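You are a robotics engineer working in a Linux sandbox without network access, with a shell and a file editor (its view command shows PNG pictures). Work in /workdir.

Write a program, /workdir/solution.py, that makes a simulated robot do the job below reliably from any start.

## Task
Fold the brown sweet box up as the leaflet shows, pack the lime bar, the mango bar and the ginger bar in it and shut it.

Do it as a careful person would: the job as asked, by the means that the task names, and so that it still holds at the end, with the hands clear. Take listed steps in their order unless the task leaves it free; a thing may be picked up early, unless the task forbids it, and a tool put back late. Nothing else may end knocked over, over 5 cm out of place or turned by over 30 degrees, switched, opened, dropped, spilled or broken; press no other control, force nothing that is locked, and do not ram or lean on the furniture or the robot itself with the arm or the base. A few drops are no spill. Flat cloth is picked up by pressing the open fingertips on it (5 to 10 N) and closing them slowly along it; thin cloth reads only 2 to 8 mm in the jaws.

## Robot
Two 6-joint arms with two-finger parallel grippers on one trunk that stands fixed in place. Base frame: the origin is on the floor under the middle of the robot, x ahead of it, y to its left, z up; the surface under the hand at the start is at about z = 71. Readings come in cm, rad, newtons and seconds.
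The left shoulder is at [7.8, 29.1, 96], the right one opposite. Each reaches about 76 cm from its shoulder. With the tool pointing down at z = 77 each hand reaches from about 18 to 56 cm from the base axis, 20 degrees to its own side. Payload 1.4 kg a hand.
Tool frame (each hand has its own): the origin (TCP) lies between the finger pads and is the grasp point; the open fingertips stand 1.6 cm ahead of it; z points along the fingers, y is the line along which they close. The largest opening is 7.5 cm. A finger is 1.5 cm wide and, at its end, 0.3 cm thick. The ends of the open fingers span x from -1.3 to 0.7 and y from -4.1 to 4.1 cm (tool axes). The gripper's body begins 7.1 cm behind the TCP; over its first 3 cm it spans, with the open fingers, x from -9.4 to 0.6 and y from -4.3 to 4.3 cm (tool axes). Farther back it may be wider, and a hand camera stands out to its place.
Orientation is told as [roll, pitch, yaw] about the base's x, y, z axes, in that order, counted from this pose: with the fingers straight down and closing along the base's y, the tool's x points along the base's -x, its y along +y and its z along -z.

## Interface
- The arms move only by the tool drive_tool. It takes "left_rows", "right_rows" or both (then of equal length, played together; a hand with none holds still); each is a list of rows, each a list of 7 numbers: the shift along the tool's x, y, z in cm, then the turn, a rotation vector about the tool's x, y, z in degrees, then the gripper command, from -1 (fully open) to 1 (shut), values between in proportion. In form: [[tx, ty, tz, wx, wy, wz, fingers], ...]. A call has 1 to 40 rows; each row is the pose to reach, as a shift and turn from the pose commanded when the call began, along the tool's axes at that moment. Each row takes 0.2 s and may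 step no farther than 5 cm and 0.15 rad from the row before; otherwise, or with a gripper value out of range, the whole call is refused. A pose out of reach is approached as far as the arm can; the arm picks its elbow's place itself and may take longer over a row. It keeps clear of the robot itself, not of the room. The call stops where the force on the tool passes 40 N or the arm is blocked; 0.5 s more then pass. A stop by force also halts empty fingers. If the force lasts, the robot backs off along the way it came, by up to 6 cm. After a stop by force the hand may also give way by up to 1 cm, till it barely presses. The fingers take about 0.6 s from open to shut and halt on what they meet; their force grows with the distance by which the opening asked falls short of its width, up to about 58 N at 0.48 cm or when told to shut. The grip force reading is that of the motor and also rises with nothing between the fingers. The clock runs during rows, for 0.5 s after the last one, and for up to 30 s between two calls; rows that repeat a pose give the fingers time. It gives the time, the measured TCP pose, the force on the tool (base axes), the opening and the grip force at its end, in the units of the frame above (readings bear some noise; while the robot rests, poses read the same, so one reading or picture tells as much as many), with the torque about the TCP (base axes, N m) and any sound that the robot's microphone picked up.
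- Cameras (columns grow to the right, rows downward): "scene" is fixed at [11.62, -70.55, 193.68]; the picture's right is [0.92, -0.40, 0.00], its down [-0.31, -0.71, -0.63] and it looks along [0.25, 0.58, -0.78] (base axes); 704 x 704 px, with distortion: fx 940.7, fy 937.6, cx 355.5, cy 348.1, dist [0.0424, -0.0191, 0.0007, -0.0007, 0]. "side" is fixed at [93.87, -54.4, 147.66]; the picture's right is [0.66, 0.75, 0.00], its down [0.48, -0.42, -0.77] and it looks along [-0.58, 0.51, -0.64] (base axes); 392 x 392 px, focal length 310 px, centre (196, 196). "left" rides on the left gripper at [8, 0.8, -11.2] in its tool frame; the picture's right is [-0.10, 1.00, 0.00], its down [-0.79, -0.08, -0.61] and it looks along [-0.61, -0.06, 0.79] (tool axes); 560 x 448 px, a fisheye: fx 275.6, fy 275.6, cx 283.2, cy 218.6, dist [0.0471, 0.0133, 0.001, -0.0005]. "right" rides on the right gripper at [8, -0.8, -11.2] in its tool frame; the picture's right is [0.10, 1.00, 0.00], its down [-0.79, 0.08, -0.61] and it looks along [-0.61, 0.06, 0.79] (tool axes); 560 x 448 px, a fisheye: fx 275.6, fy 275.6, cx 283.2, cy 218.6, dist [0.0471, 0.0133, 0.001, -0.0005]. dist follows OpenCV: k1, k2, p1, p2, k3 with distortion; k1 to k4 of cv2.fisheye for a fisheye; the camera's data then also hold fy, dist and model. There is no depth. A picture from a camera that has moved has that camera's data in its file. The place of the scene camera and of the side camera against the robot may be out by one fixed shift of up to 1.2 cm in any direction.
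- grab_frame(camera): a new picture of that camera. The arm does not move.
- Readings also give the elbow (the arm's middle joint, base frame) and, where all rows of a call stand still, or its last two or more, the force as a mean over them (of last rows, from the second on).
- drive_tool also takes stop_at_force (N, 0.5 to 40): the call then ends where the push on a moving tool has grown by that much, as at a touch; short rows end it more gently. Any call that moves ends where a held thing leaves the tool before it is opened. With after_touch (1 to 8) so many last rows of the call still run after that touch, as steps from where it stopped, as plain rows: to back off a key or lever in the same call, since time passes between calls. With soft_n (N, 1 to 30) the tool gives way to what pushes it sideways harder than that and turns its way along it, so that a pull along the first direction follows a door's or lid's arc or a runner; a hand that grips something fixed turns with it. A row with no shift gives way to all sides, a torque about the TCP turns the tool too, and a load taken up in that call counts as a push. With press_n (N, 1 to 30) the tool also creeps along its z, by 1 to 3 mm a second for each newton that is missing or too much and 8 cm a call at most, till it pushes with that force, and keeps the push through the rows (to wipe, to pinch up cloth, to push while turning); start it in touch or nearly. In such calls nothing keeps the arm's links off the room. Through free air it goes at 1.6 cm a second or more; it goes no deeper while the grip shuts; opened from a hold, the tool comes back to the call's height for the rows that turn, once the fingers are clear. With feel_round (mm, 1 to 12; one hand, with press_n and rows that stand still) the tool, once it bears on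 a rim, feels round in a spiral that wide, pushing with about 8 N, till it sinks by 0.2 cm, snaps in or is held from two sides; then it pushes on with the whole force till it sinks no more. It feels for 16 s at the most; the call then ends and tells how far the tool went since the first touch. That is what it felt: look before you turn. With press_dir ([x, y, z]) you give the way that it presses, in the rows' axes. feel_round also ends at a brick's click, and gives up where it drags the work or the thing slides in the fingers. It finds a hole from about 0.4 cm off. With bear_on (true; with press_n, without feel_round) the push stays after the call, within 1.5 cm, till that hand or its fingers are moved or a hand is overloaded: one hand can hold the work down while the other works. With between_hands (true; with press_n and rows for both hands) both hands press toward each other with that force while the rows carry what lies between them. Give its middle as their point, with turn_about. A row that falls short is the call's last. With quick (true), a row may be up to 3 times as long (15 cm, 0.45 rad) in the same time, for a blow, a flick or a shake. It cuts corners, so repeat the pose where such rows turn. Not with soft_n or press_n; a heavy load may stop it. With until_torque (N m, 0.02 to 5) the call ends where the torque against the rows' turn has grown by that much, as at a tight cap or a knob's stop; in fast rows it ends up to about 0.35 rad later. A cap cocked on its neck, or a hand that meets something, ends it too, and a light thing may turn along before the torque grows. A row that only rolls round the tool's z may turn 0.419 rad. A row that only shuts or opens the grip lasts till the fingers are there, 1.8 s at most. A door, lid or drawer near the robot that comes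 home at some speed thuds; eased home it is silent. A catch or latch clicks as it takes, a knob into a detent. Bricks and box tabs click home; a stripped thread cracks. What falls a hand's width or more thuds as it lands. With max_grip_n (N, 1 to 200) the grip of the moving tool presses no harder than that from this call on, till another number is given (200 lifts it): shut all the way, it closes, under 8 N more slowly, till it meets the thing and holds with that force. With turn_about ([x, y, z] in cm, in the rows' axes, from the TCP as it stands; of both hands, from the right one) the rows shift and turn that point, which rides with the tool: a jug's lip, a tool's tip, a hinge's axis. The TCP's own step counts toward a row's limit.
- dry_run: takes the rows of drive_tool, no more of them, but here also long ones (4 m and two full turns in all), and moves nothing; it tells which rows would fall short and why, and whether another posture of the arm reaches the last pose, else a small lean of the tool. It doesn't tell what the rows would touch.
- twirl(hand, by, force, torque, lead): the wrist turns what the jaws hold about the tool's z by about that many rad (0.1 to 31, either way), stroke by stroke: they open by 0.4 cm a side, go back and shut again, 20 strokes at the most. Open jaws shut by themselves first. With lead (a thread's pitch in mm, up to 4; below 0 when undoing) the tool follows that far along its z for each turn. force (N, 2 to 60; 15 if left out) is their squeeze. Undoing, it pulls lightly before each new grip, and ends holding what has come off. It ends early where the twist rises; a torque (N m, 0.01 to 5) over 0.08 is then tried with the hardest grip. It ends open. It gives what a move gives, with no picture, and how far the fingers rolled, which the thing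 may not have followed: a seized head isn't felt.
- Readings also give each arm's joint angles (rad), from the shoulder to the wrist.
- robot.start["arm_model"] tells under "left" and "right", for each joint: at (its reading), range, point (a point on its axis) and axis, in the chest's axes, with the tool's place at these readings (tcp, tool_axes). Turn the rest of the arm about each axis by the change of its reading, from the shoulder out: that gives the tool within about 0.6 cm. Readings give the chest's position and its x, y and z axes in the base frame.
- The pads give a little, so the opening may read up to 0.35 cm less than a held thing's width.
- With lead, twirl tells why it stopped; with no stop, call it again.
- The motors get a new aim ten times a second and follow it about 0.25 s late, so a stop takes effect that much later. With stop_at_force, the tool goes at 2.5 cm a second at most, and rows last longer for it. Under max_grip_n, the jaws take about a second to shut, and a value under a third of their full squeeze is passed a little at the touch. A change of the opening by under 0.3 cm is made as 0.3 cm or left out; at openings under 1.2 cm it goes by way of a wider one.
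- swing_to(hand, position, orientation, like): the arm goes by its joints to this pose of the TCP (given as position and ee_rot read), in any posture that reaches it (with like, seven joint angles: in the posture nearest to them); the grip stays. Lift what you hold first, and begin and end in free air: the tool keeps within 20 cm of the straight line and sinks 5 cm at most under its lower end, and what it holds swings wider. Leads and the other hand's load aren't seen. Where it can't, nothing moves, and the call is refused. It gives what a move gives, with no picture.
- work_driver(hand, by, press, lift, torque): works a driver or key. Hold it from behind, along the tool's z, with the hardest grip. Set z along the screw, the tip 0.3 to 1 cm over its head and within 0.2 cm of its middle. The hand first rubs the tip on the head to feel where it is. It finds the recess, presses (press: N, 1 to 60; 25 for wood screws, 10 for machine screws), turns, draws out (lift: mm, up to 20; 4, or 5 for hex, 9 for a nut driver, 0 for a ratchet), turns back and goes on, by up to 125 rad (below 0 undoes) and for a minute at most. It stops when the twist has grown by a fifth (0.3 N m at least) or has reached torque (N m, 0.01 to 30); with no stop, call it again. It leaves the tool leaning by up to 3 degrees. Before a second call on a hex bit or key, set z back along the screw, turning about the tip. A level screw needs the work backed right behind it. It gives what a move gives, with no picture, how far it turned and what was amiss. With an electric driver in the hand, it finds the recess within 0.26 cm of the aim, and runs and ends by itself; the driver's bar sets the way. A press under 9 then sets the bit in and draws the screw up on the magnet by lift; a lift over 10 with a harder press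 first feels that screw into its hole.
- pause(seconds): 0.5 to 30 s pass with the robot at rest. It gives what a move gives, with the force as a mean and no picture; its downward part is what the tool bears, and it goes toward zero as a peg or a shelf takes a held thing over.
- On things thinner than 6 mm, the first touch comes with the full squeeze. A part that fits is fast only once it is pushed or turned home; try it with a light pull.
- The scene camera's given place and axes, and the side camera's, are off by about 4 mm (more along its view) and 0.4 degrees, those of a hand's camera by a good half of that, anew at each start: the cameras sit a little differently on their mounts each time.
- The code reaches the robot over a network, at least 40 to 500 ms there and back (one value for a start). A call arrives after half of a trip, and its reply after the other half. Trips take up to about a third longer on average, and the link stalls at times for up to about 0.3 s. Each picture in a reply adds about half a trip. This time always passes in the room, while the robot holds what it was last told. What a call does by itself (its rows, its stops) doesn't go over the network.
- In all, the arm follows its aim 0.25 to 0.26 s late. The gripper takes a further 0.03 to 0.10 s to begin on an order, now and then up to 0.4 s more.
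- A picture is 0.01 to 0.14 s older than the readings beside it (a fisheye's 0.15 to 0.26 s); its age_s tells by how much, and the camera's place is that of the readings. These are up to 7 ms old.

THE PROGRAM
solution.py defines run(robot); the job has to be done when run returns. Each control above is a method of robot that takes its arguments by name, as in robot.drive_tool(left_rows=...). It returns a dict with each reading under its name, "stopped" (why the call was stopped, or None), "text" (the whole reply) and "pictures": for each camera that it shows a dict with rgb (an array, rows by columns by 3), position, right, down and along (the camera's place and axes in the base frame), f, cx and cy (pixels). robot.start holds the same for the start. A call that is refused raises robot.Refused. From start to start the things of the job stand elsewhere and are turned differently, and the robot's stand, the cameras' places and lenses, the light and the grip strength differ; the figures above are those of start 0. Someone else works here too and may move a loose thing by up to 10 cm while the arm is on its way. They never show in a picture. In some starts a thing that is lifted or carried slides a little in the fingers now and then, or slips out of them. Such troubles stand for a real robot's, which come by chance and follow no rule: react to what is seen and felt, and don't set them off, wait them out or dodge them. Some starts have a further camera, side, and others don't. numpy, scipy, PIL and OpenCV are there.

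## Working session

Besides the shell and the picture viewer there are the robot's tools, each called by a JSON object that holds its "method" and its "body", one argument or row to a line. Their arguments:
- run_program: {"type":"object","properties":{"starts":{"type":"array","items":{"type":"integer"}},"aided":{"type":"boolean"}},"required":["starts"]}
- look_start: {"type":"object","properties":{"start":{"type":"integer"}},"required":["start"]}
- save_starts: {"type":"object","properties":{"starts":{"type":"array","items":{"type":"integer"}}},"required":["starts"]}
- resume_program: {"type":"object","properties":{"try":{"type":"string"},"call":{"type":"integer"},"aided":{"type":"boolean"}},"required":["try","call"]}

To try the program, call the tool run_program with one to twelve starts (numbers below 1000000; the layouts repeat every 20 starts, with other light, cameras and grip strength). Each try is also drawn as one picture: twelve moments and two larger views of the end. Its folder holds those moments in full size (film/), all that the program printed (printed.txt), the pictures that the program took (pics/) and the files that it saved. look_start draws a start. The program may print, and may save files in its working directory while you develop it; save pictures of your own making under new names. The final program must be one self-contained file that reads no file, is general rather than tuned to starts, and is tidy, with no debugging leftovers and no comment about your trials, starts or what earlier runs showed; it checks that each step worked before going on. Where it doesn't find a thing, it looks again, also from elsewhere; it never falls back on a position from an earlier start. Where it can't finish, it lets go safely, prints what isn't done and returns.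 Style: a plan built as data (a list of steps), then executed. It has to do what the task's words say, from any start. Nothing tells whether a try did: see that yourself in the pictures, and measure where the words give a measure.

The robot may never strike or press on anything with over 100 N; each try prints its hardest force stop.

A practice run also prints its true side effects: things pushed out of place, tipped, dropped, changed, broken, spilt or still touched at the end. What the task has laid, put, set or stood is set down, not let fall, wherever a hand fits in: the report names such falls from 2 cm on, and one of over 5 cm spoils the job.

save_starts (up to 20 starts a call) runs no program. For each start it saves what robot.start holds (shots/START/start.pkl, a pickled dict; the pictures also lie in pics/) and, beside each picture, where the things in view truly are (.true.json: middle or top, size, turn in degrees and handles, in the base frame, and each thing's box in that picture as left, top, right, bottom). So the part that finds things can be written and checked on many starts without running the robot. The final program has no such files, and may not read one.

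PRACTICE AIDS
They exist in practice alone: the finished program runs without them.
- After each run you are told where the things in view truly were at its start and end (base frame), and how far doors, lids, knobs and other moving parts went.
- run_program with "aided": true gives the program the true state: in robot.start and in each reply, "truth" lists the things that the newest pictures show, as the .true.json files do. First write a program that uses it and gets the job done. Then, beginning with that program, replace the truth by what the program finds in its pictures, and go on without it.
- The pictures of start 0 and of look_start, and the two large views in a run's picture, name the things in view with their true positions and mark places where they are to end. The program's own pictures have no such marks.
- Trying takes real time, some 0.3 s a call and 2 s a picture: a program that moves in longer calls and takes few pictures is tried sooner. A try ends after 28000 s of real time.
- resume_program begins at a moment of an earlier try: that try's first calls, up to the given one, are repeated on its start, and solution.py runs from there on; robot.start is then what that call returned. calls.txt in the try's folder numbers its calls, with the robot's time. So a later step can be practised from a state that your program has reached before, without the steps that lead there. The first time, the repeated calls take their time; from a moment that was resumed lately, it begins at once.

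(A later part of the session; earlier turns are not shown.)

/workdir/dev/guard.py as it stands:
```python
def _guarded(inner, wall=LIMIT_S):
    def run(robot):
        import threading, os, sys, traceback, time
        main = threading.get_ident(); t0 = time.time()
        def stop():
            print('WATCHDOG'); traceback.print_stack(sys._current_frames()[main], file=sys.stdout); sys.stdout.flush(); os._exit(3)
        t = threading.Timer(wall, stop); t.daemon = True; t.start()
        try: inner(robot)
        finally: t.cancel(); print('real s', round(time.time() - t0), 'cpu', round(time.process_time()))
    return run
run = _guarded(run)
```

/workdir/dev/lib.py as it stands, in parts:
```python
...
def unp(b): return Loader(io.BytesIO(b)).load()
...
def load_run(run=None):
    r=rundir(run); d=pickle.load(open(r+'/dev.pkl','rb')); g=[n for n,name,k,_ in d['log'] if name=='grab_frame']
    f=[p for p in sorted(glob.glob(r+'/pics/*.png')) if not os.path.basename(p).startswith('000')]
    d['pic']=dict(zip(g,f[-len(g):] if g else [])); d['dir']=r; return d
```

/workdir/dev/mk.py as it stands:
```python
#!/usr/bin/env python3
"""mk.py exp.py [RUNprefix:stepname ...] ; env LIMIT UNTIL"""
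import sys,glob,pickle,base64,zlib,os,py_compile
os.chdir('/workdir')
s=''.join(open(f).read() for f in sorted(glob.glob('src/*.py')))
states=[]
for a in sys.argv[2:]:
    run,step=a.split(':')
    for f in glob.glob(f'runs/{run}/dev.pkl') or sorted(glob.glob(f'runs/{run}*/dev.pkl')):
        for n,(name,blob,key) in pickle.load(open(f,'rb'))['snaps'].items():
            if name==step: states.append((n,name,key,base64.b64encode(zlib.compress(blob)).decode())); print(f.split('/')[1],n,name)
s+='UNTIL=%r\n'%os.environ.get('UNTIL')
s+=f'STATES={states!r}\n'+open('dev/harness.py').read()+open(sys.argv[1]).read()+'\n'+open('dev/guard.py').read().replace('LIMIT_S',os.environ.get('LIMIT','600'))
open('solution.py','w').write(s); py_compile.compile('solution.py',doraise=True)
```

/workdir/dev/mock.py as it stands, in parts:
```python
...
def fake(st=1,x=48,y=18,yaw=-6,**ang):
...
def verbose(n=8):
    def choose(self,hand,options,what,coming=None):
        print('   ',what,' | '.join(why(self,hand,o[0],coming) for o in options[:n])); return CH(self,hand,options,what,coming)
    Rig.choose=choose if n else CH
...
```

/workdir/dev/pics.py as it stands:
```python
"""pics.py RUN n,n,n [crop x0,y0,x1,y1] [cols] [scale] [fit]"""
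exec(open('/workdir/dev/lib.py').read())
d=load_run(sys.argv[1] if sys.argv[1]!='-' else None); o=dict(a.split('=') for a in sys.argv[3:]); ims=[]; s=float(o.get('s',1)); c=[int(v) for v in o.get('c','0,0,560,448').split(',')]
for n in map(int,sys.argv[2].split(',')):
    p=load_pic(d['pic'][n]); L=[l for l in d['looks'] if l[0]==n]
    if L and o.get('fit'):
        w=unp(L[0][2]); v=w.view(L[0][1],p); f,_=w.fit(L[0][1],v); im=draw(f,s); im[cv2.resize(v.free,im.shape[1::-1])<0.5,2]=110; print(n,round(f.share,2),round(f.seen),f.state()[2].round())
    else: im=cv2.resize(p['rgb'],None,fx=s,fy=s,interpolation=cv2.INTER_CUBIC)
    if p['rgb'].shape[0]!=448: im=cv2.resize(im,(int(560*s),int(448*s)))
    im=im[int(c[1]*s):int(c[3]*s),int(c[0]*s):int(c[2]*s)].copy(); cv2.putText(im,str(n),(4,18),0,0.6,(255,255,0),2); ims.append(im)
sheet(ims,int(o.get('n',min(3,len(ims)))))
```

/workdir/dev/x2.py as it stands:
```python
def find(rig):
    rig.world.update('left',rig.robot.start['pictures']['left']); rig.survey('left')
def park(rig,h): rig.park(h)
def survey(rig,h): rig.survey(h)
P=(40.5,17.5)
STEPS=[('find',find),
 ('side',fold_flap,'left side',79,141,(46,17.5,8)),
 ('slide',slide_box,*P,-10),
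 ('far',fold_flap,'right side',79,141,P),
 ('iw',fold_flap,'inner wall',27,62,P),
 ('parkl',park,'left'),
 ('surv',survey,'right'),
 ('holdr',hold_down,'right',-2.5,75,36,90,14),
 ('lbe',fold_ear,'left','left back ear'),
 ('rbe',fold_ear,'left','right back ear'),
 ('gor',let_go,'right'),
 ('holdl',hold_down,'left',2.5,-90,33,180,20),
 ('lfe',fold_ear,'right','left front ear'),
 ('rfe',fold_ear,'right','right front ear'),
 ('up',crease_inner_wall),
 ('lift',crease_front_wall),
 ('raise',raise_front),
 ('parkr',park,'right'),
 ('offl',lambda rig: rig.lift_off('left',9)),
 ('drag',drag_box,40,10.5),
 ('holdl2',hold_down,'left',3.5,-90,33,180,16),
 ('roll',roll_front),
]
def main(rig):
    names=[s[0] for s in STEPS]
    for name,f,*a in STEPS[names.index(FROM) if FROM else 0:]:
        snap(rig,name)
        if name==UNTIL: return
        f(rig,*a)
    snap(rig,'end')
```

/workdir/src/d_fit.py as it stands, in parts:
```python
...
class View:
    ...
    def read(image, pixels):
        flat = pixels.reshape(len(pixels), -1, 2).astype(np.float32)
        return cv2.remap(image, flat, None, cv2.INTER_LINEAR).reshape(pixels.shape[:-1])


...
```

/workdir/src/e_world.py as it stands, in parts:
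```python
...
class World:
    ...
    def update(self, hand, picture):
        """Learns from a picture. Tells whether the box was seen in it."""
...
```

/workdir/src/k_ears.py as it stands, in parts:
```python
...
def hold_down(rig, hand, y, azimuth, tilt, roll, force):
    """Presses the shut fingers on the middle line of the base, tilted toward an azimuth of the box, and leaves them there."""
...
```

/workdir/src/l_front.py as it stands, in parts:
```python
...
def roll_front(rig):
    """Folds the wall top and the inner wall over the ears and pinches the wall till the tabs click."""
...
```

{"method": "resume_program", "body": {
  "try": "043_start1",
  "call": 414,
  "aided": true
}}

```text
start 1: the program ran to its end; ended at 885 s after 109 calls; force stops 0; side effects: sweets is still touched; picture: runs/049_start1/film.png
truly, at the start (base frame, cm): brown sweet box middle [48.5, 18.4, 73.1], turned -6.0 degrees; lime bar middle [40.9, -11.4, 74.7], turned -91.0 degrees; brown sweet box inside top [48.5, 18.5, 73.3], turned -6.0 degrees; mango bar middle [48.9, -11.4, 74.7], turned -91.0 degrees; ginger bar middle [56.9, -11.5, 74.7], turned -91.0 degrees; brown sweet box left side middle [38.0, 19.6, 73.1], turned to -0.0 degrees (shut 90.0, open 0.0); brown sweet box left front ear middle [36.9, 9.9, 73.1], turned to -0.0 degrees (shut 90.0, open 0.0); brown sweet box left back ear middle [39.1, 29.0, 73.1], turned to 0.0 degrees (shut 90.0, open 0.0); sweets board middle [48.9, -11.4, 73.4], turned -91.0 degrees; brown sweet box front wall middle [47.4, 8.9, 73.1], turned to -0.0 degrees (shut 90.0, open 0.0); brown sweet box wall top middle [47.1, 6.2, 73.1], turned to -0.0 degrees (shut 90.0, open 0.0); brown sweet box back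 wall middle [49.5, 27.8, 73.1], turned to -0.0 degrees (shut 90.0, open 0.0); brown sweet box inner wall middle [46.8, 3.6, 73.1], turned to 0.0 degrees (shut 90.0, open 0.0); brown sweet box left lid wing middle [41.2, 38.2, 73.1], turned to 0.0 degrees (shut 90.0, open 0.0); brown sweet box right side middle [58.9, 17.2, 73.1], turned to -0.0 degrees (shut 90.0, open 0.0); brown sweet box lid middle [50.6, 36.8, 73.1], turned to 0.0 degrees (shut 90.0, open 0.0)
truly, at the end (base frame, cm): brown sweet box middle [42.1, 11.4, 73.1], turned -11.0 degrees; lime bar middle [40.9, -11.4, 74.7], turned -91.0 degrees; brown sweet box inside top [42.1, 11.6, 73.3], turned -11.0 degrees; mango bar middle [48.9, -11.4, 74.7], turned -91.0 degrees; ginger bar middle [56.9, -11.5, 74.7], turned -91.0 degrees; brown sweet box back wall middle [43.9, 20.8, 73.1], turned to 0.0 degrees (shut 90.0, open 0.0); brown sweet box left back ear middle [37.6, 19.5, 75.9], turned to 83.9 degrees (shut 90.0, open 0.0); brown sweet box right back ear middle [49.8, 17.4, 76.2], turned to 80.7 degrees (shut 90.0, open 0.0); brown sweet box left side middle [33.7, 13.0, 75.5], turned to 80.9 degrees (shut 90.0, open 0.0); brown sweet box right side middle [50.8, 9.8, 75.4], turned to 71.7 degrees (shut 90.0, open 0.0); brown sweet box left front ear middle [35.3, 5.6, 75.9], turned to 87.0 degrees (shut 90.0, open 0.0); brown sweet box right front ear middle [46.8, 3.6, 76.3], turned to 89.7 degrees (shut 90.0, open 0.0); brown sweet box front wall middle [40.5, 2.9, 74.9], turned to 49.0 degrees (shut 90.0, open 0.0); brown sweet box inner wall middle [40.3, 1.8, 79.3], turned to 64.2 degrees (shut 90.0, open 0.0); brown sweet box wall top middle [40.2, 1.1, 77.0], turned to 0.3 degrees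 (shut 90.0, open 0.0); brown sweet box lid middle [45.6, 29.6, 73.1], turned to -0.0 degrees (shut 90.0, open 0.0)
truly, parts that move: brown sweet box left side turns from 90 (shut) to 0 (open) degrees: -0 at the start, -0 to 81.1 on the way, 80.9 at the end; brown sweet box left front ear turns from 90 (shut) to 0 (open) degrees: -0 at the start, -0 to 94.7 on the way, 87 at the end; brown sweet box left back ear turns from 90 (shut) to 0 (open) degrees: 0 at the start, 0 to 84.1 on the way, 83.9 at the end; brown sweet box front wall turns from 90 (shut) to 0 (open) degrees: -0 at the start, -0 to 91.1 on the way, 49 at the end; brown sweet box wall top turns from 90 (shut) to 0 (open) degrees: -0 at the start, -0.1 to 11.4 on the way, 0.3 at the end; brown sweet box back wall turns from 90 (shut) to 0 (open) degrees: -0 at the start, -0 to -0 on the way, 0 at the end; brown sweet box inner wall turns from 90 (shut) to 0 (open) degrees: 0 at the start, 0 to 137.5 on the way, 64.2 at the end; brown sweet box left lid wing turns from 90 (shut) to 0 (open) degrees: 0 at the start, 0 to 0.2 on the way, 0.2 at the end
real s 237 cpu 11
```

```bash
cd /workdir && sed -E 's/ z \[[^]]*\]//; s/ dq \[[^]]*\]//' runs/049*/out.txt | awk '/ tip /{printf "%s",$0; next}{print}' | tr -s ' ' | tr -d "'" | cut -c1-170
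```

```text
resumed up 414 mismatch 0.02
== up @415 t=728.6
 #418 r 0.87/116 box 41.0 18.4 -9 err(-1.8 -0.2 0.0 0 t0) ls 80/81 lfe 83/87 lbe 84/84 rs 73/71 rfe 87/90 rbe 82/81 iw 31/30
 r tip [ 0.23 -15.8 0.87] gap 0.0 #422 true {iw: 30.7, lfe: 87.4}
 r tip [ 0.28 -15.3 2.06] gap 0.0 #424 true {iw: 34.8, wt: 2.7, fw: 4.7, lfe: 87.4}
 r tip [ 0.29 -14.4 3.05] gap 0.0 #426 true {iw: 43.0, wt: 6.0, fw: 8.0, lfe: 87.4}
 r tip [ 0.26 -13.59 3.28] gap 0.0 #428 true {iw: 54.4, wt: 9.9, fw: 8.8, lfe: 87.4}
 r tip [ 0.25 -13.05 2.61] gap 0.0 #430 true {iw: 68.8, wt: 11.4, fw: 4.0, lfe: 87.4}
 r tip [ 0.25 -11.84 1.9 ] gap 0.0 #432 true {iw: 109.4, wt: 11.3, lfe: 87.4}
 r tip [ 0.23 -11.2 1.44] gap 0.02 #434 true {iw: 136.6, wt: 9.3, lfe: 87.4}
 #438 r 0.74/95 box 41.1 18.6 -9 err(-1.7 -0.0 0.0 -0 t0) lfe 83/87 rfe 86/90 iw 78/79
== lift @439 t=756.6
 #442 r 0.71/65 box 41.0 18.6 -9 err(-1.8 0.0 -0.0 0 t0) lfe 84/87 rfe 86/90
 r tip [ -2.62 -12.85 1.76] gap 0.23 #447 true {iw: 82.0, wt: 1.9}
 r tip [ -2.61 -12.73 2.61] gap 0.23 #449 true {iw: 73.9, wt: 1.9, fw: 10.4}
 r tip [ -2.59 -12.53 3.26] gap 0.23 #451 true {iw: 68.4, wt: 1.9, fw: 17.0}
 r tip [ -2.57 -12.24 3.91] gap 0.23 #453 true {iw: 62.4, wt: 1.8, fw: 24.2}
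 r tip [ -2.56 -11.86 4.54] gap 0.23 #455 true {iw: 56.3, fw: 32.0}
 r tip [ -2.5 -11.43 5.06] gap 0.23 #457 true {iw: 50.9, fw: 38.8}
 r tip [ -2.48 -11.23 5.27] gap 0.23 #459 true {iw: 48.7, fw: 41.6}
 #466 r 0.70/88 box 41.3 18.5 -9 err(-1.5 -0.1 -0.0 0 t0) rfe 86/90 fw 20/21 iw 62/64
== raise @467 t=795.8
 #470 r 0.69/84 box 41.2 18.5 -9 err(-1.6 -0.1 0.0 -0 t0) lfe 85/87 rfe 87/90
 r tip [ 0.1 -12.85 0.92] gap 0.0 #474 true {iw: 63.5, fw: 20.6}
 r tip [ 0.16 -12.19 1.5 ] gap 0.0 #476 true {iw: 63.6, fw: 21.4}
 r tip [ 0.21 -11.59 2.71] gap 0.0 #478 true {iw: 63.7, fw: 36.3}
 r tip [ 0.21 -10.36 3.85] gap 0.0 #480 true {iw: 63.9, fw: 54.3}
 r tip [ 0.21 -8.5 4.53] gap 0.0 #482 true {iw: 64.2, fw: 78.1}
 r tip [ 0.2 -7.42 4.64] gap 0.0 #484 true {fw: 91.0, iw: 64.2, rfe: 98.2, lfe: 93.5}
 #488 r 0.83/85 box 41.3 18.9 -9 err(-1.5 0.3 0.0 -0 t0) lfe 85/87 rfe 87/90 fw 48/51 iw 62~4/64
== parkr @489 t=825.5
== offl @491 t=831.8
== drag @494 t=836.6
 #497 l 0.76/115 box 41.2 18.6 -9 err(-1.6 -0.0 -0.1 0 t0) rfe 90/90
 #506 l 0.73/103 box 40.6 12.4 -10 err(-1.7 -0.3 -0.1 -0 t0)
 #516 l 0.69/114 box 40.4 11.1 -10 err(-1.7 -0.4 -0.1 1 t0)
== holdl2 @517 t=871.5
 #520 l 0.72/114 box 40.4 11.3 -10 err(-1.7 -0.2 -0.1 1 t0)
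 hold l tip [-0.04 3.01 0.25] gap 0.04== roll @523 t=884.7
Traceback (most recent call last):
 File "solution.py", line 1431, in <lambda>
 down, roll = rig.approach(right, lambda: plan_front(rig, strokes, the inner wall))
 ~~~~~~~~~~^^^^^^^^^^^^^^^^^^^^^^^^^^^^^^^^
 File "solution.py", line 1315, in plan_front
 return rig.choose(right, options, what)
 ~~~~~~~~~~^^^^^^^^^^^^^^^^^^^^^^^^
 File "solution.py", line 878, in choose
 raise Failed(fthe {hand} hand cannot reach {what})
<run_path>.Failed: the right hand cannot reach the inner wall
```

```bash
cd /workdir && cat >> dev/mock.py <<'E'
def snapped(run,step,st=1):
    d=load_run(run); n,(name,blob,key)=[(n,s) for n,s in d['snaps'].items() if s[0]==step][0]
    r=fake(st); D=unp(blob); D.pop('robot'); r.__dict__.update(D); return r
E
cat > dev/t14.py <<'E'
exec(open('/workdir/dev/mock.py').read())
r=snapped('049','roll'); verbose(6)
try: roll_front(r)
except Failed as e: print(e)
E
python3 dev/t14.py
```

```text
    the inner wall apart=0.01@4 | apart=0.01@4 | apart=0.01@4 | J6=-0.13@0 miss=0.05@0 apart=-0.02@4 | J6=-0.13@0 miss=-0.25@0 apart=-0.02@4 | J6=-0.13@0 miss=-0.40@0 apart=-0.02@4
the right hand cannot reach the inner wall
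```

```bash
cd /workdir && cat > dev/t14.py <<'E'
exec(open('/workdir/dev/mock.py').read())
for y,tilt,f in ((3.5,33,12),(4.5,33,12),(3.5,40,12),(2.5,42,12),(4.2,30,10)):
    r=snapped('049','holdl2'); verbose(0); hold_down(r,'left',y,-90,tilt,180,f); print(r.said); verbose(1)
    try: roll_front(r)
    except Failed as e: print(e)
E
python3 dev/t14.py
```

```text
l at [0.3 2.8 0.6] tilt 33 az -90 x -90 q [  5.  49. 104.  30.  57.  83.] cap 1.00
    the inner wall apart=0.00@4
the right hand cannot reach the inner wall
l at [0.3 3.8 0.6] tilt 33 az -90 x -90 q [  3.  49. 104.  32.  57.  81.] cap 1.00
    the inner wall apart=0.04@4
l at [0.3 2.9 0.7] tilt 40 az -90 x -90 q [  2.  53. 102.  32.  50.  79.] cap 1.00
    the inner wall apart=0.06@4
l at [0.3 1.9 0.7] tilt 42 az -90 x -90 q [  3.  53. 102.  31.  48.  80.] cap 1.00
    the inner wall apart=0.05@4
l at [0.3 3.5 0.5] tilt 30 az -90 x -90 q [  5.  48. 105.  31.  60.  83.] cap 1.00
    the inner wall apart=-0.00@4
the right hand cannot reach the inner wall
```

```bash
cd /workdir && sed -i "s/('holdl2',hold_down,'left',3.5,-90,33,180,16)/('holdl2',hold_down,'left',4.2,-90,38,180,14)/" dev/x2.py && cat > dev/o.sh <<'E'
#!/bin/bash
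# compact view of a run's prints
sed -E 's/ z \[[^]]*\]//; s/ dq \[[^]]*\]//' /workdir/runs/$1*/out.txt | awk '/ tip /{printf "%s",$0; next}{print}' | tr -s ' ' | tr -d "'" | grep -v '^ *[~^]*$' | cut -c1-${2:-170}
E
chmod +x dev/o.sh; LIMIT=1200 dev/mk.py dev/x2.py 049:holdl2
```

```text
049_start1 517 holdl2
```

{"method": "resume_program", "body": {
  "try": "049_start1",
  "call": 517,
  "aided": true
}}

```text
start 1: the program ran to its end; ended at 924 s after 37 calls; force stops 0; side effects: sweets is still touched; picture: runs/050_start1/film.png
truly, at the start (base frame, cm): brown sweet box middle [48.5, 18.4, 73.1], turned -6.0 degrees; lime bar middle [40.9, -11.4, 74.7], turned -91.0 degrees; brown sweet box inside top [48.5, 18.5, 73.3], turned -6.0 degrees; mango bar middle [48.9, -11.4, 74.7], turned -91.0 degrees; ginger bar middle [56.9, -11.5, 74.7], turned -91.0 degrees; brown sweet box left side middle [38.0, 19.6, 73.1], turned to -0.0 degrees (shut 90.0, open 0.0); brown sweet box left front ear middle [36.9, 9.9, 73.1], turned to -0.0 degrees (shut 90.0, open 0.0); brown sweet box left back ear middle [39.1, 29.0, 73.1], turned to 0.0 degrees (shut 90.0, open 0.0); sweets board middle [48.9, -11.4, 73.4], turned -91.0 degrees; brown sweet box front wall middle [47.4, 8.9, 73.1], turned to -0.0 degrees (shut 90.0, open 0.0); brown sweet box wall top middle [47.1, 6.2, 73.1], turned to -0.0 degrees (shut 90.0, open 0.0); brown sweet box back wall middle [49.5, 27.8, 73.1], turned to -0.0 degrees (shut 90.0, open 0.0); brown sweet box inner wall middle [46.8, 3.6, 73.1], turned to 0.0 degrees (shut 90.0, open 0.0); brown sweet box left lid wing middle [41.2, 38.2, 73.1], turned to 0.0 degrees (shut 90.0, open 0.0); brown sweet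 box right side middle [58.9, 17.2, 73.1], turned to -0.0 degrees (shut 90.0, open 0.0); brown sweet box lid middle [50.6, 36.8, 73.1], turned to 0.0 degrees (shut 90.0, open 0.0)
truly, at the end (base frame, cm): brown sweet box middle [42.1, 11.5, 73.1], turned -11.0 degrees; lime bar middle [40.9, -11.4, 74.7], turned -91.0 degrees; brown sweet box inside top [42.1, 11.7, 73.3], turned -11.0 degrees; mango bar middle [48.9, -11.4, 74.7], turned -91.0 degrees; ginger bar middle [56.9, -11.5, 74.7], turned -91.0 degrees; brown sweet box back wall middle [43.9, 20.9, 73.2], turned to 0.1 degrees (shut 90.0, open 0.0); brown sweet box right back ear middle [49.4, 17.5, 75.9], turned to 80.6 degrees (shut 90.0, open 0.0); brown sweet box left back ear middle [37.6, 19.6, 75.9], turned to 83.9 degrees (shut 90.0, open 0.0); brown sweet box inner wall middle [40.5, 3.0, 79.1], turned to 80.0 degrees (shut 90.0, open 0.0); brown sweet box right side middle [50.5, 9.9, 75.5], turned to 79.5 degrees (shut 90.0, open 0.0); brown sweet box left side middle [33.7, 13.1, 75.5], turned to 81.1 degrees (shut 90.0, open 0.0); brown sweet box wall top middle [40.2, 1.5, 77.2], turned to 1.2 degrees (shut 90.0, open 0.0); brown sweet box front wall middle [40.5, 3.1, 75.1], turned to 53.6 degrees (shut 90.0, open 0.0); brown sweet box right front ear middle [46.4, 3.6, 76.0], turned to 87.1 degrees (shut 90.0, open 0.0); brown sweet box left front ear middle [35.3, 5.7, 75.9], turned to 87.4 degrees (shut 90.0, open 0.0); brown sweet box lid middle [45.6, 29.7, 73.2], turned to -0.1 degrees (shut 90.0, open 0.0)
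truly, parts that move: brown sweet box left side turns from 90 (shut) to 0 (open) degrees: -0 at the start, -0 to 81.4 on the way, 81.1 at the end; brown sweet box left front ear turns from 90 (shut) to 0 (open) degrees: -0 at the start, -0 to 113 on the way, 87.4 at the end; brown sweet box left back ear turns from 90 (shut) to 0 (open) degrees: 0 at the start, 0 to 84.1 on the way, 83.9 at the end; brown sweet box front wall turns from 90 (shut) to 0 (open) degrees: -0 at the start, -0 to 93.4 on the way, 53.6 at the end; brown sweet box wall top turns from 90 (shut) to 0 (open) degrees: -0 at the start, -0.1 to 11.4 on the way, 1.2 at the end; brown sweet box back wall turns from 90 (shut) to 0 (open) degrees: -0 at the start, -0 to 0.1 on the way, 0.1 at the end; brown sweet box inner wall turns from 90 (shut) to 0 (open) degrees: 0 at the start, 0 to 137.5 on the way, 80 at the end; brown sweet box left lid wing turns from 90 (shut) to 0 (open) degrees: 0 at the start, 0 to 0.2 on the way, 0.2 at the end
real s 79 cpu 5
```

```bash
cd /workdir && dev/o.sh 050
```

```text
resumed holdl2 517 mismatch 0.03
== holdl2 @518 t=872.6
 #521 l 0.73/111 box 40.4 11.3 -10 err(-1.7 -0.2 -0.1 1 t0) ls 79/81 lfe 87/87 lbe 83/84 rs 70/72 rfe 90/90 rbe 80/81 fw 49/49 iw 63/64
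 hold l tip [0.19 3.81 0.33] gap 0.04== roll @524 t=884.9
 #527 r 0.72/77 box 40.4 11.3 -10 err(-1.7 -0.1 -0.1 1 t0)
 r tip [ 0.33 -10.82 5.72] gap 4.2 #530 true {iw: 69.7, fw: 49.4}
 r tip [ 0.28 -8.23 5.21] gap 4.2 #532 true {iw: 86.7, fw: 64.0}
 r tip [ 0.27 -6.69 4.6 ] gap 4.2 #534 true {wt: 2.4, iw: 91.3, fw: 76.8, rfe: 102.4}
 r tip [ 0.27 -5.86 4.38] gap 4.2 #536 true {wt: 2.4, iw: 90.6, fw: 87.0, rfe: 117.1, rs: 76.4}
 r tip [ 0.32 -5.54 4.51] gap 3.53 #538 true {wt: 3.2, iw: 89.8, fw: 93.3, rfe: 126.3, lfe: 110.6, rs: 80.8}
 r tip [ 0.35 -5.58 4.97] gap 2.81 #540 true {wt: 1.9, iw: 91.5, fw: 93.1, rfe: 126.0, lfe: 111.0, rs: 80.9}
 r tip [ 0.43 -5.73 5.16] gap 2.18 #542 true {wt: 3.4, iw: 90.7, fw: 93.4, rfe: 126.8, lfe: 111.9, rs: 81.9}
 r tip [ 0.42 -6.08 5.25] gap 1.45 #544 true {wt: 4.1, iw: 90.2, fw: 93.3, rfe: 125.0, lfe: 113.0, rs: 82.0}
 r tip [ 0.44 -5.89 5.4 ] gap 0.0 #546 true {wt: 4.4, iw: 90.7, fw: 92.9, rfe: 110.6, lfe: 108.7, rs: 81.4}
 #549 true {iw: 101.0, wt: 4.7, fw: 72.9, rbe: 80.6, rfe: 87.3, lbe: 83.9, lfe: 88.1, rs: 81.4, ls: 81.4}
 #553 r WIDE 0.78/75 box 35.2 9.2 -11 err(-6.9 -2.3 -0.3 0 t0) rs 70/80 fw 94/54 wt 96~6/1 iw 96~6/80
== end @554 t=924.4
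```

```bash
cd /workdir && python3 dev/pics.py 050 530,532,534,536,540,546 s=1.5 c=130,0,480,330; ls runs/050*/film
```

```text
00_723s.png
01_723s.png
02_762s.png
03_762s.png
04_804s.png
05_804s.png
06_850s.png
07_850s.png
08_895s.png
09_895s.png
10_924s.png
11_924s.png
```

View /workdir/v/a.png

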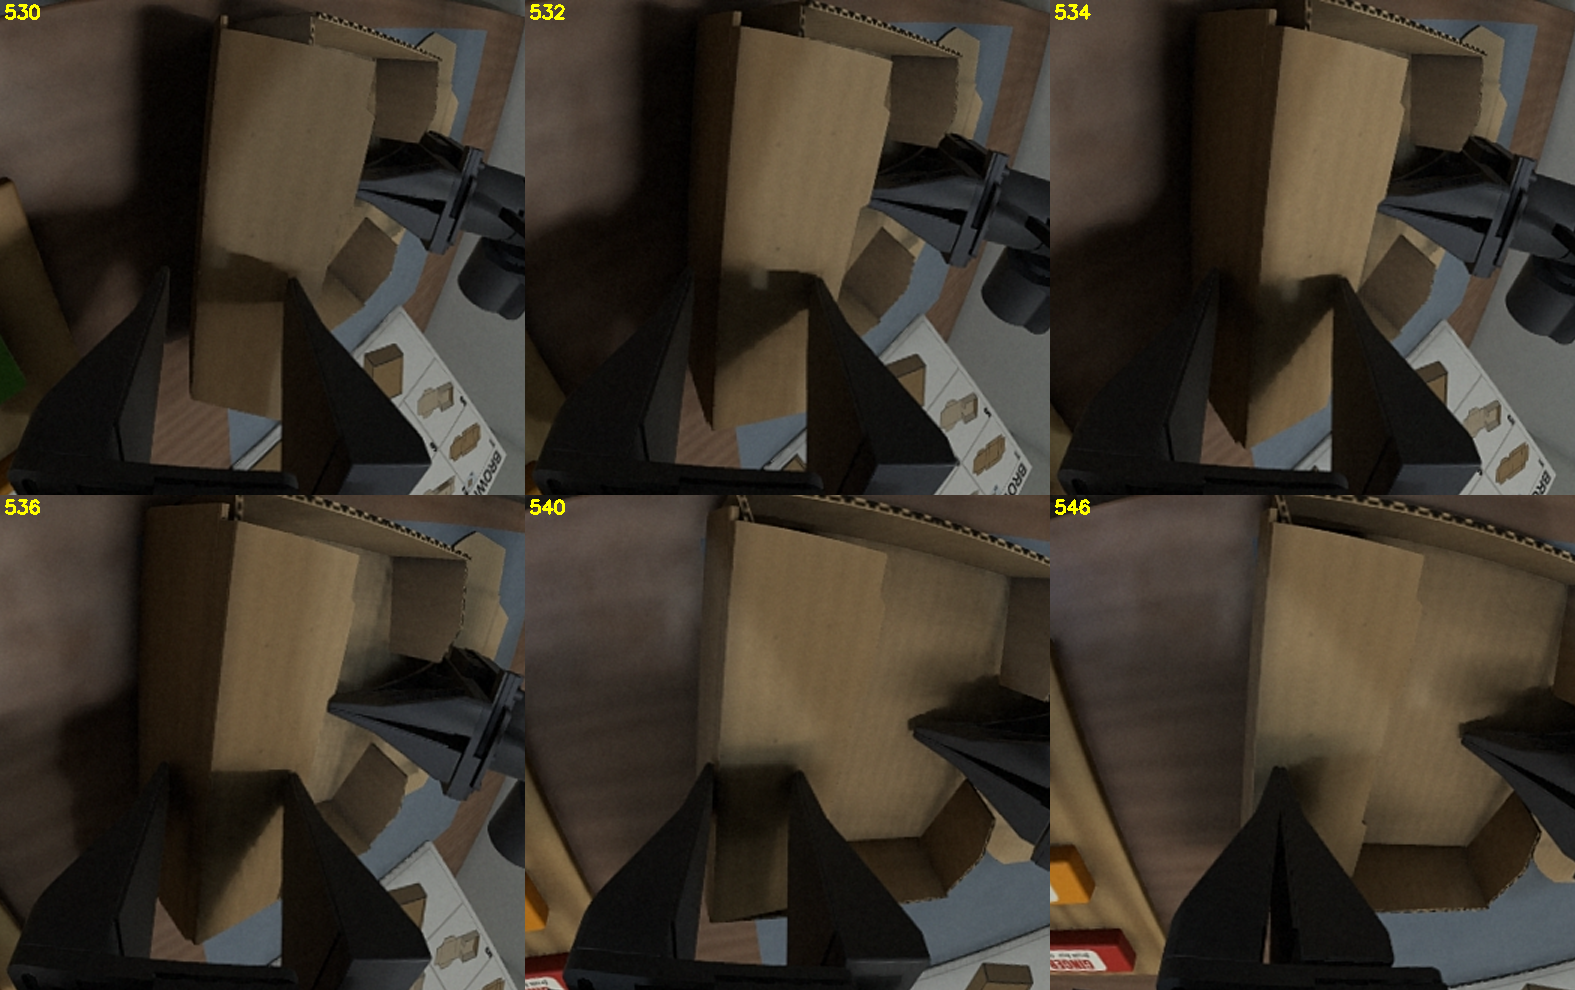

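```bash
cd /workdir && ls src dev && wc -l src/*
```

```text
dev:
bench.py
e1.py
e10.py
e11.py
e12.py
e2.py
e3.py
e4.py
e5.py
e6.py
e7.py
e8.py
e9.py
ev.py
guard.py
harness.py
kin.py
lg.py
lib.py
mk.py
mk.sh
mock.py
model.py
o.sh
pics.py
sheet.py
st.py
t1.py
t10.py
t11.py
t12.py
t13.py
t14.py
t2.py
t3.py
t4.py
t5.py
t6.py
t7.py
t8.py
t9.py
util.py
vis0.py
x1.py
x2.py
x3.py
x4.py
x5.py
x6.py
x7.py
xcal.py
xlib.py

src:
a_geo.py
b_arm.py
c_box.py
d_fit.py
e_world.py
f_rig.py
h_pliers.py
j_slide.py
k_ears.py
l_front.py
   71 src/a_geo.py
  188 src/b_arm.py
  127 src/c_box.py
  228 src/d_fit.py
  142 src/e_world.py
  191 src/f_rig.py
  194 src/h_pliers.py
   64 src/j_slide.py
   83 src/k_ears.py
  152 src/l_front.py
 1440 total
```

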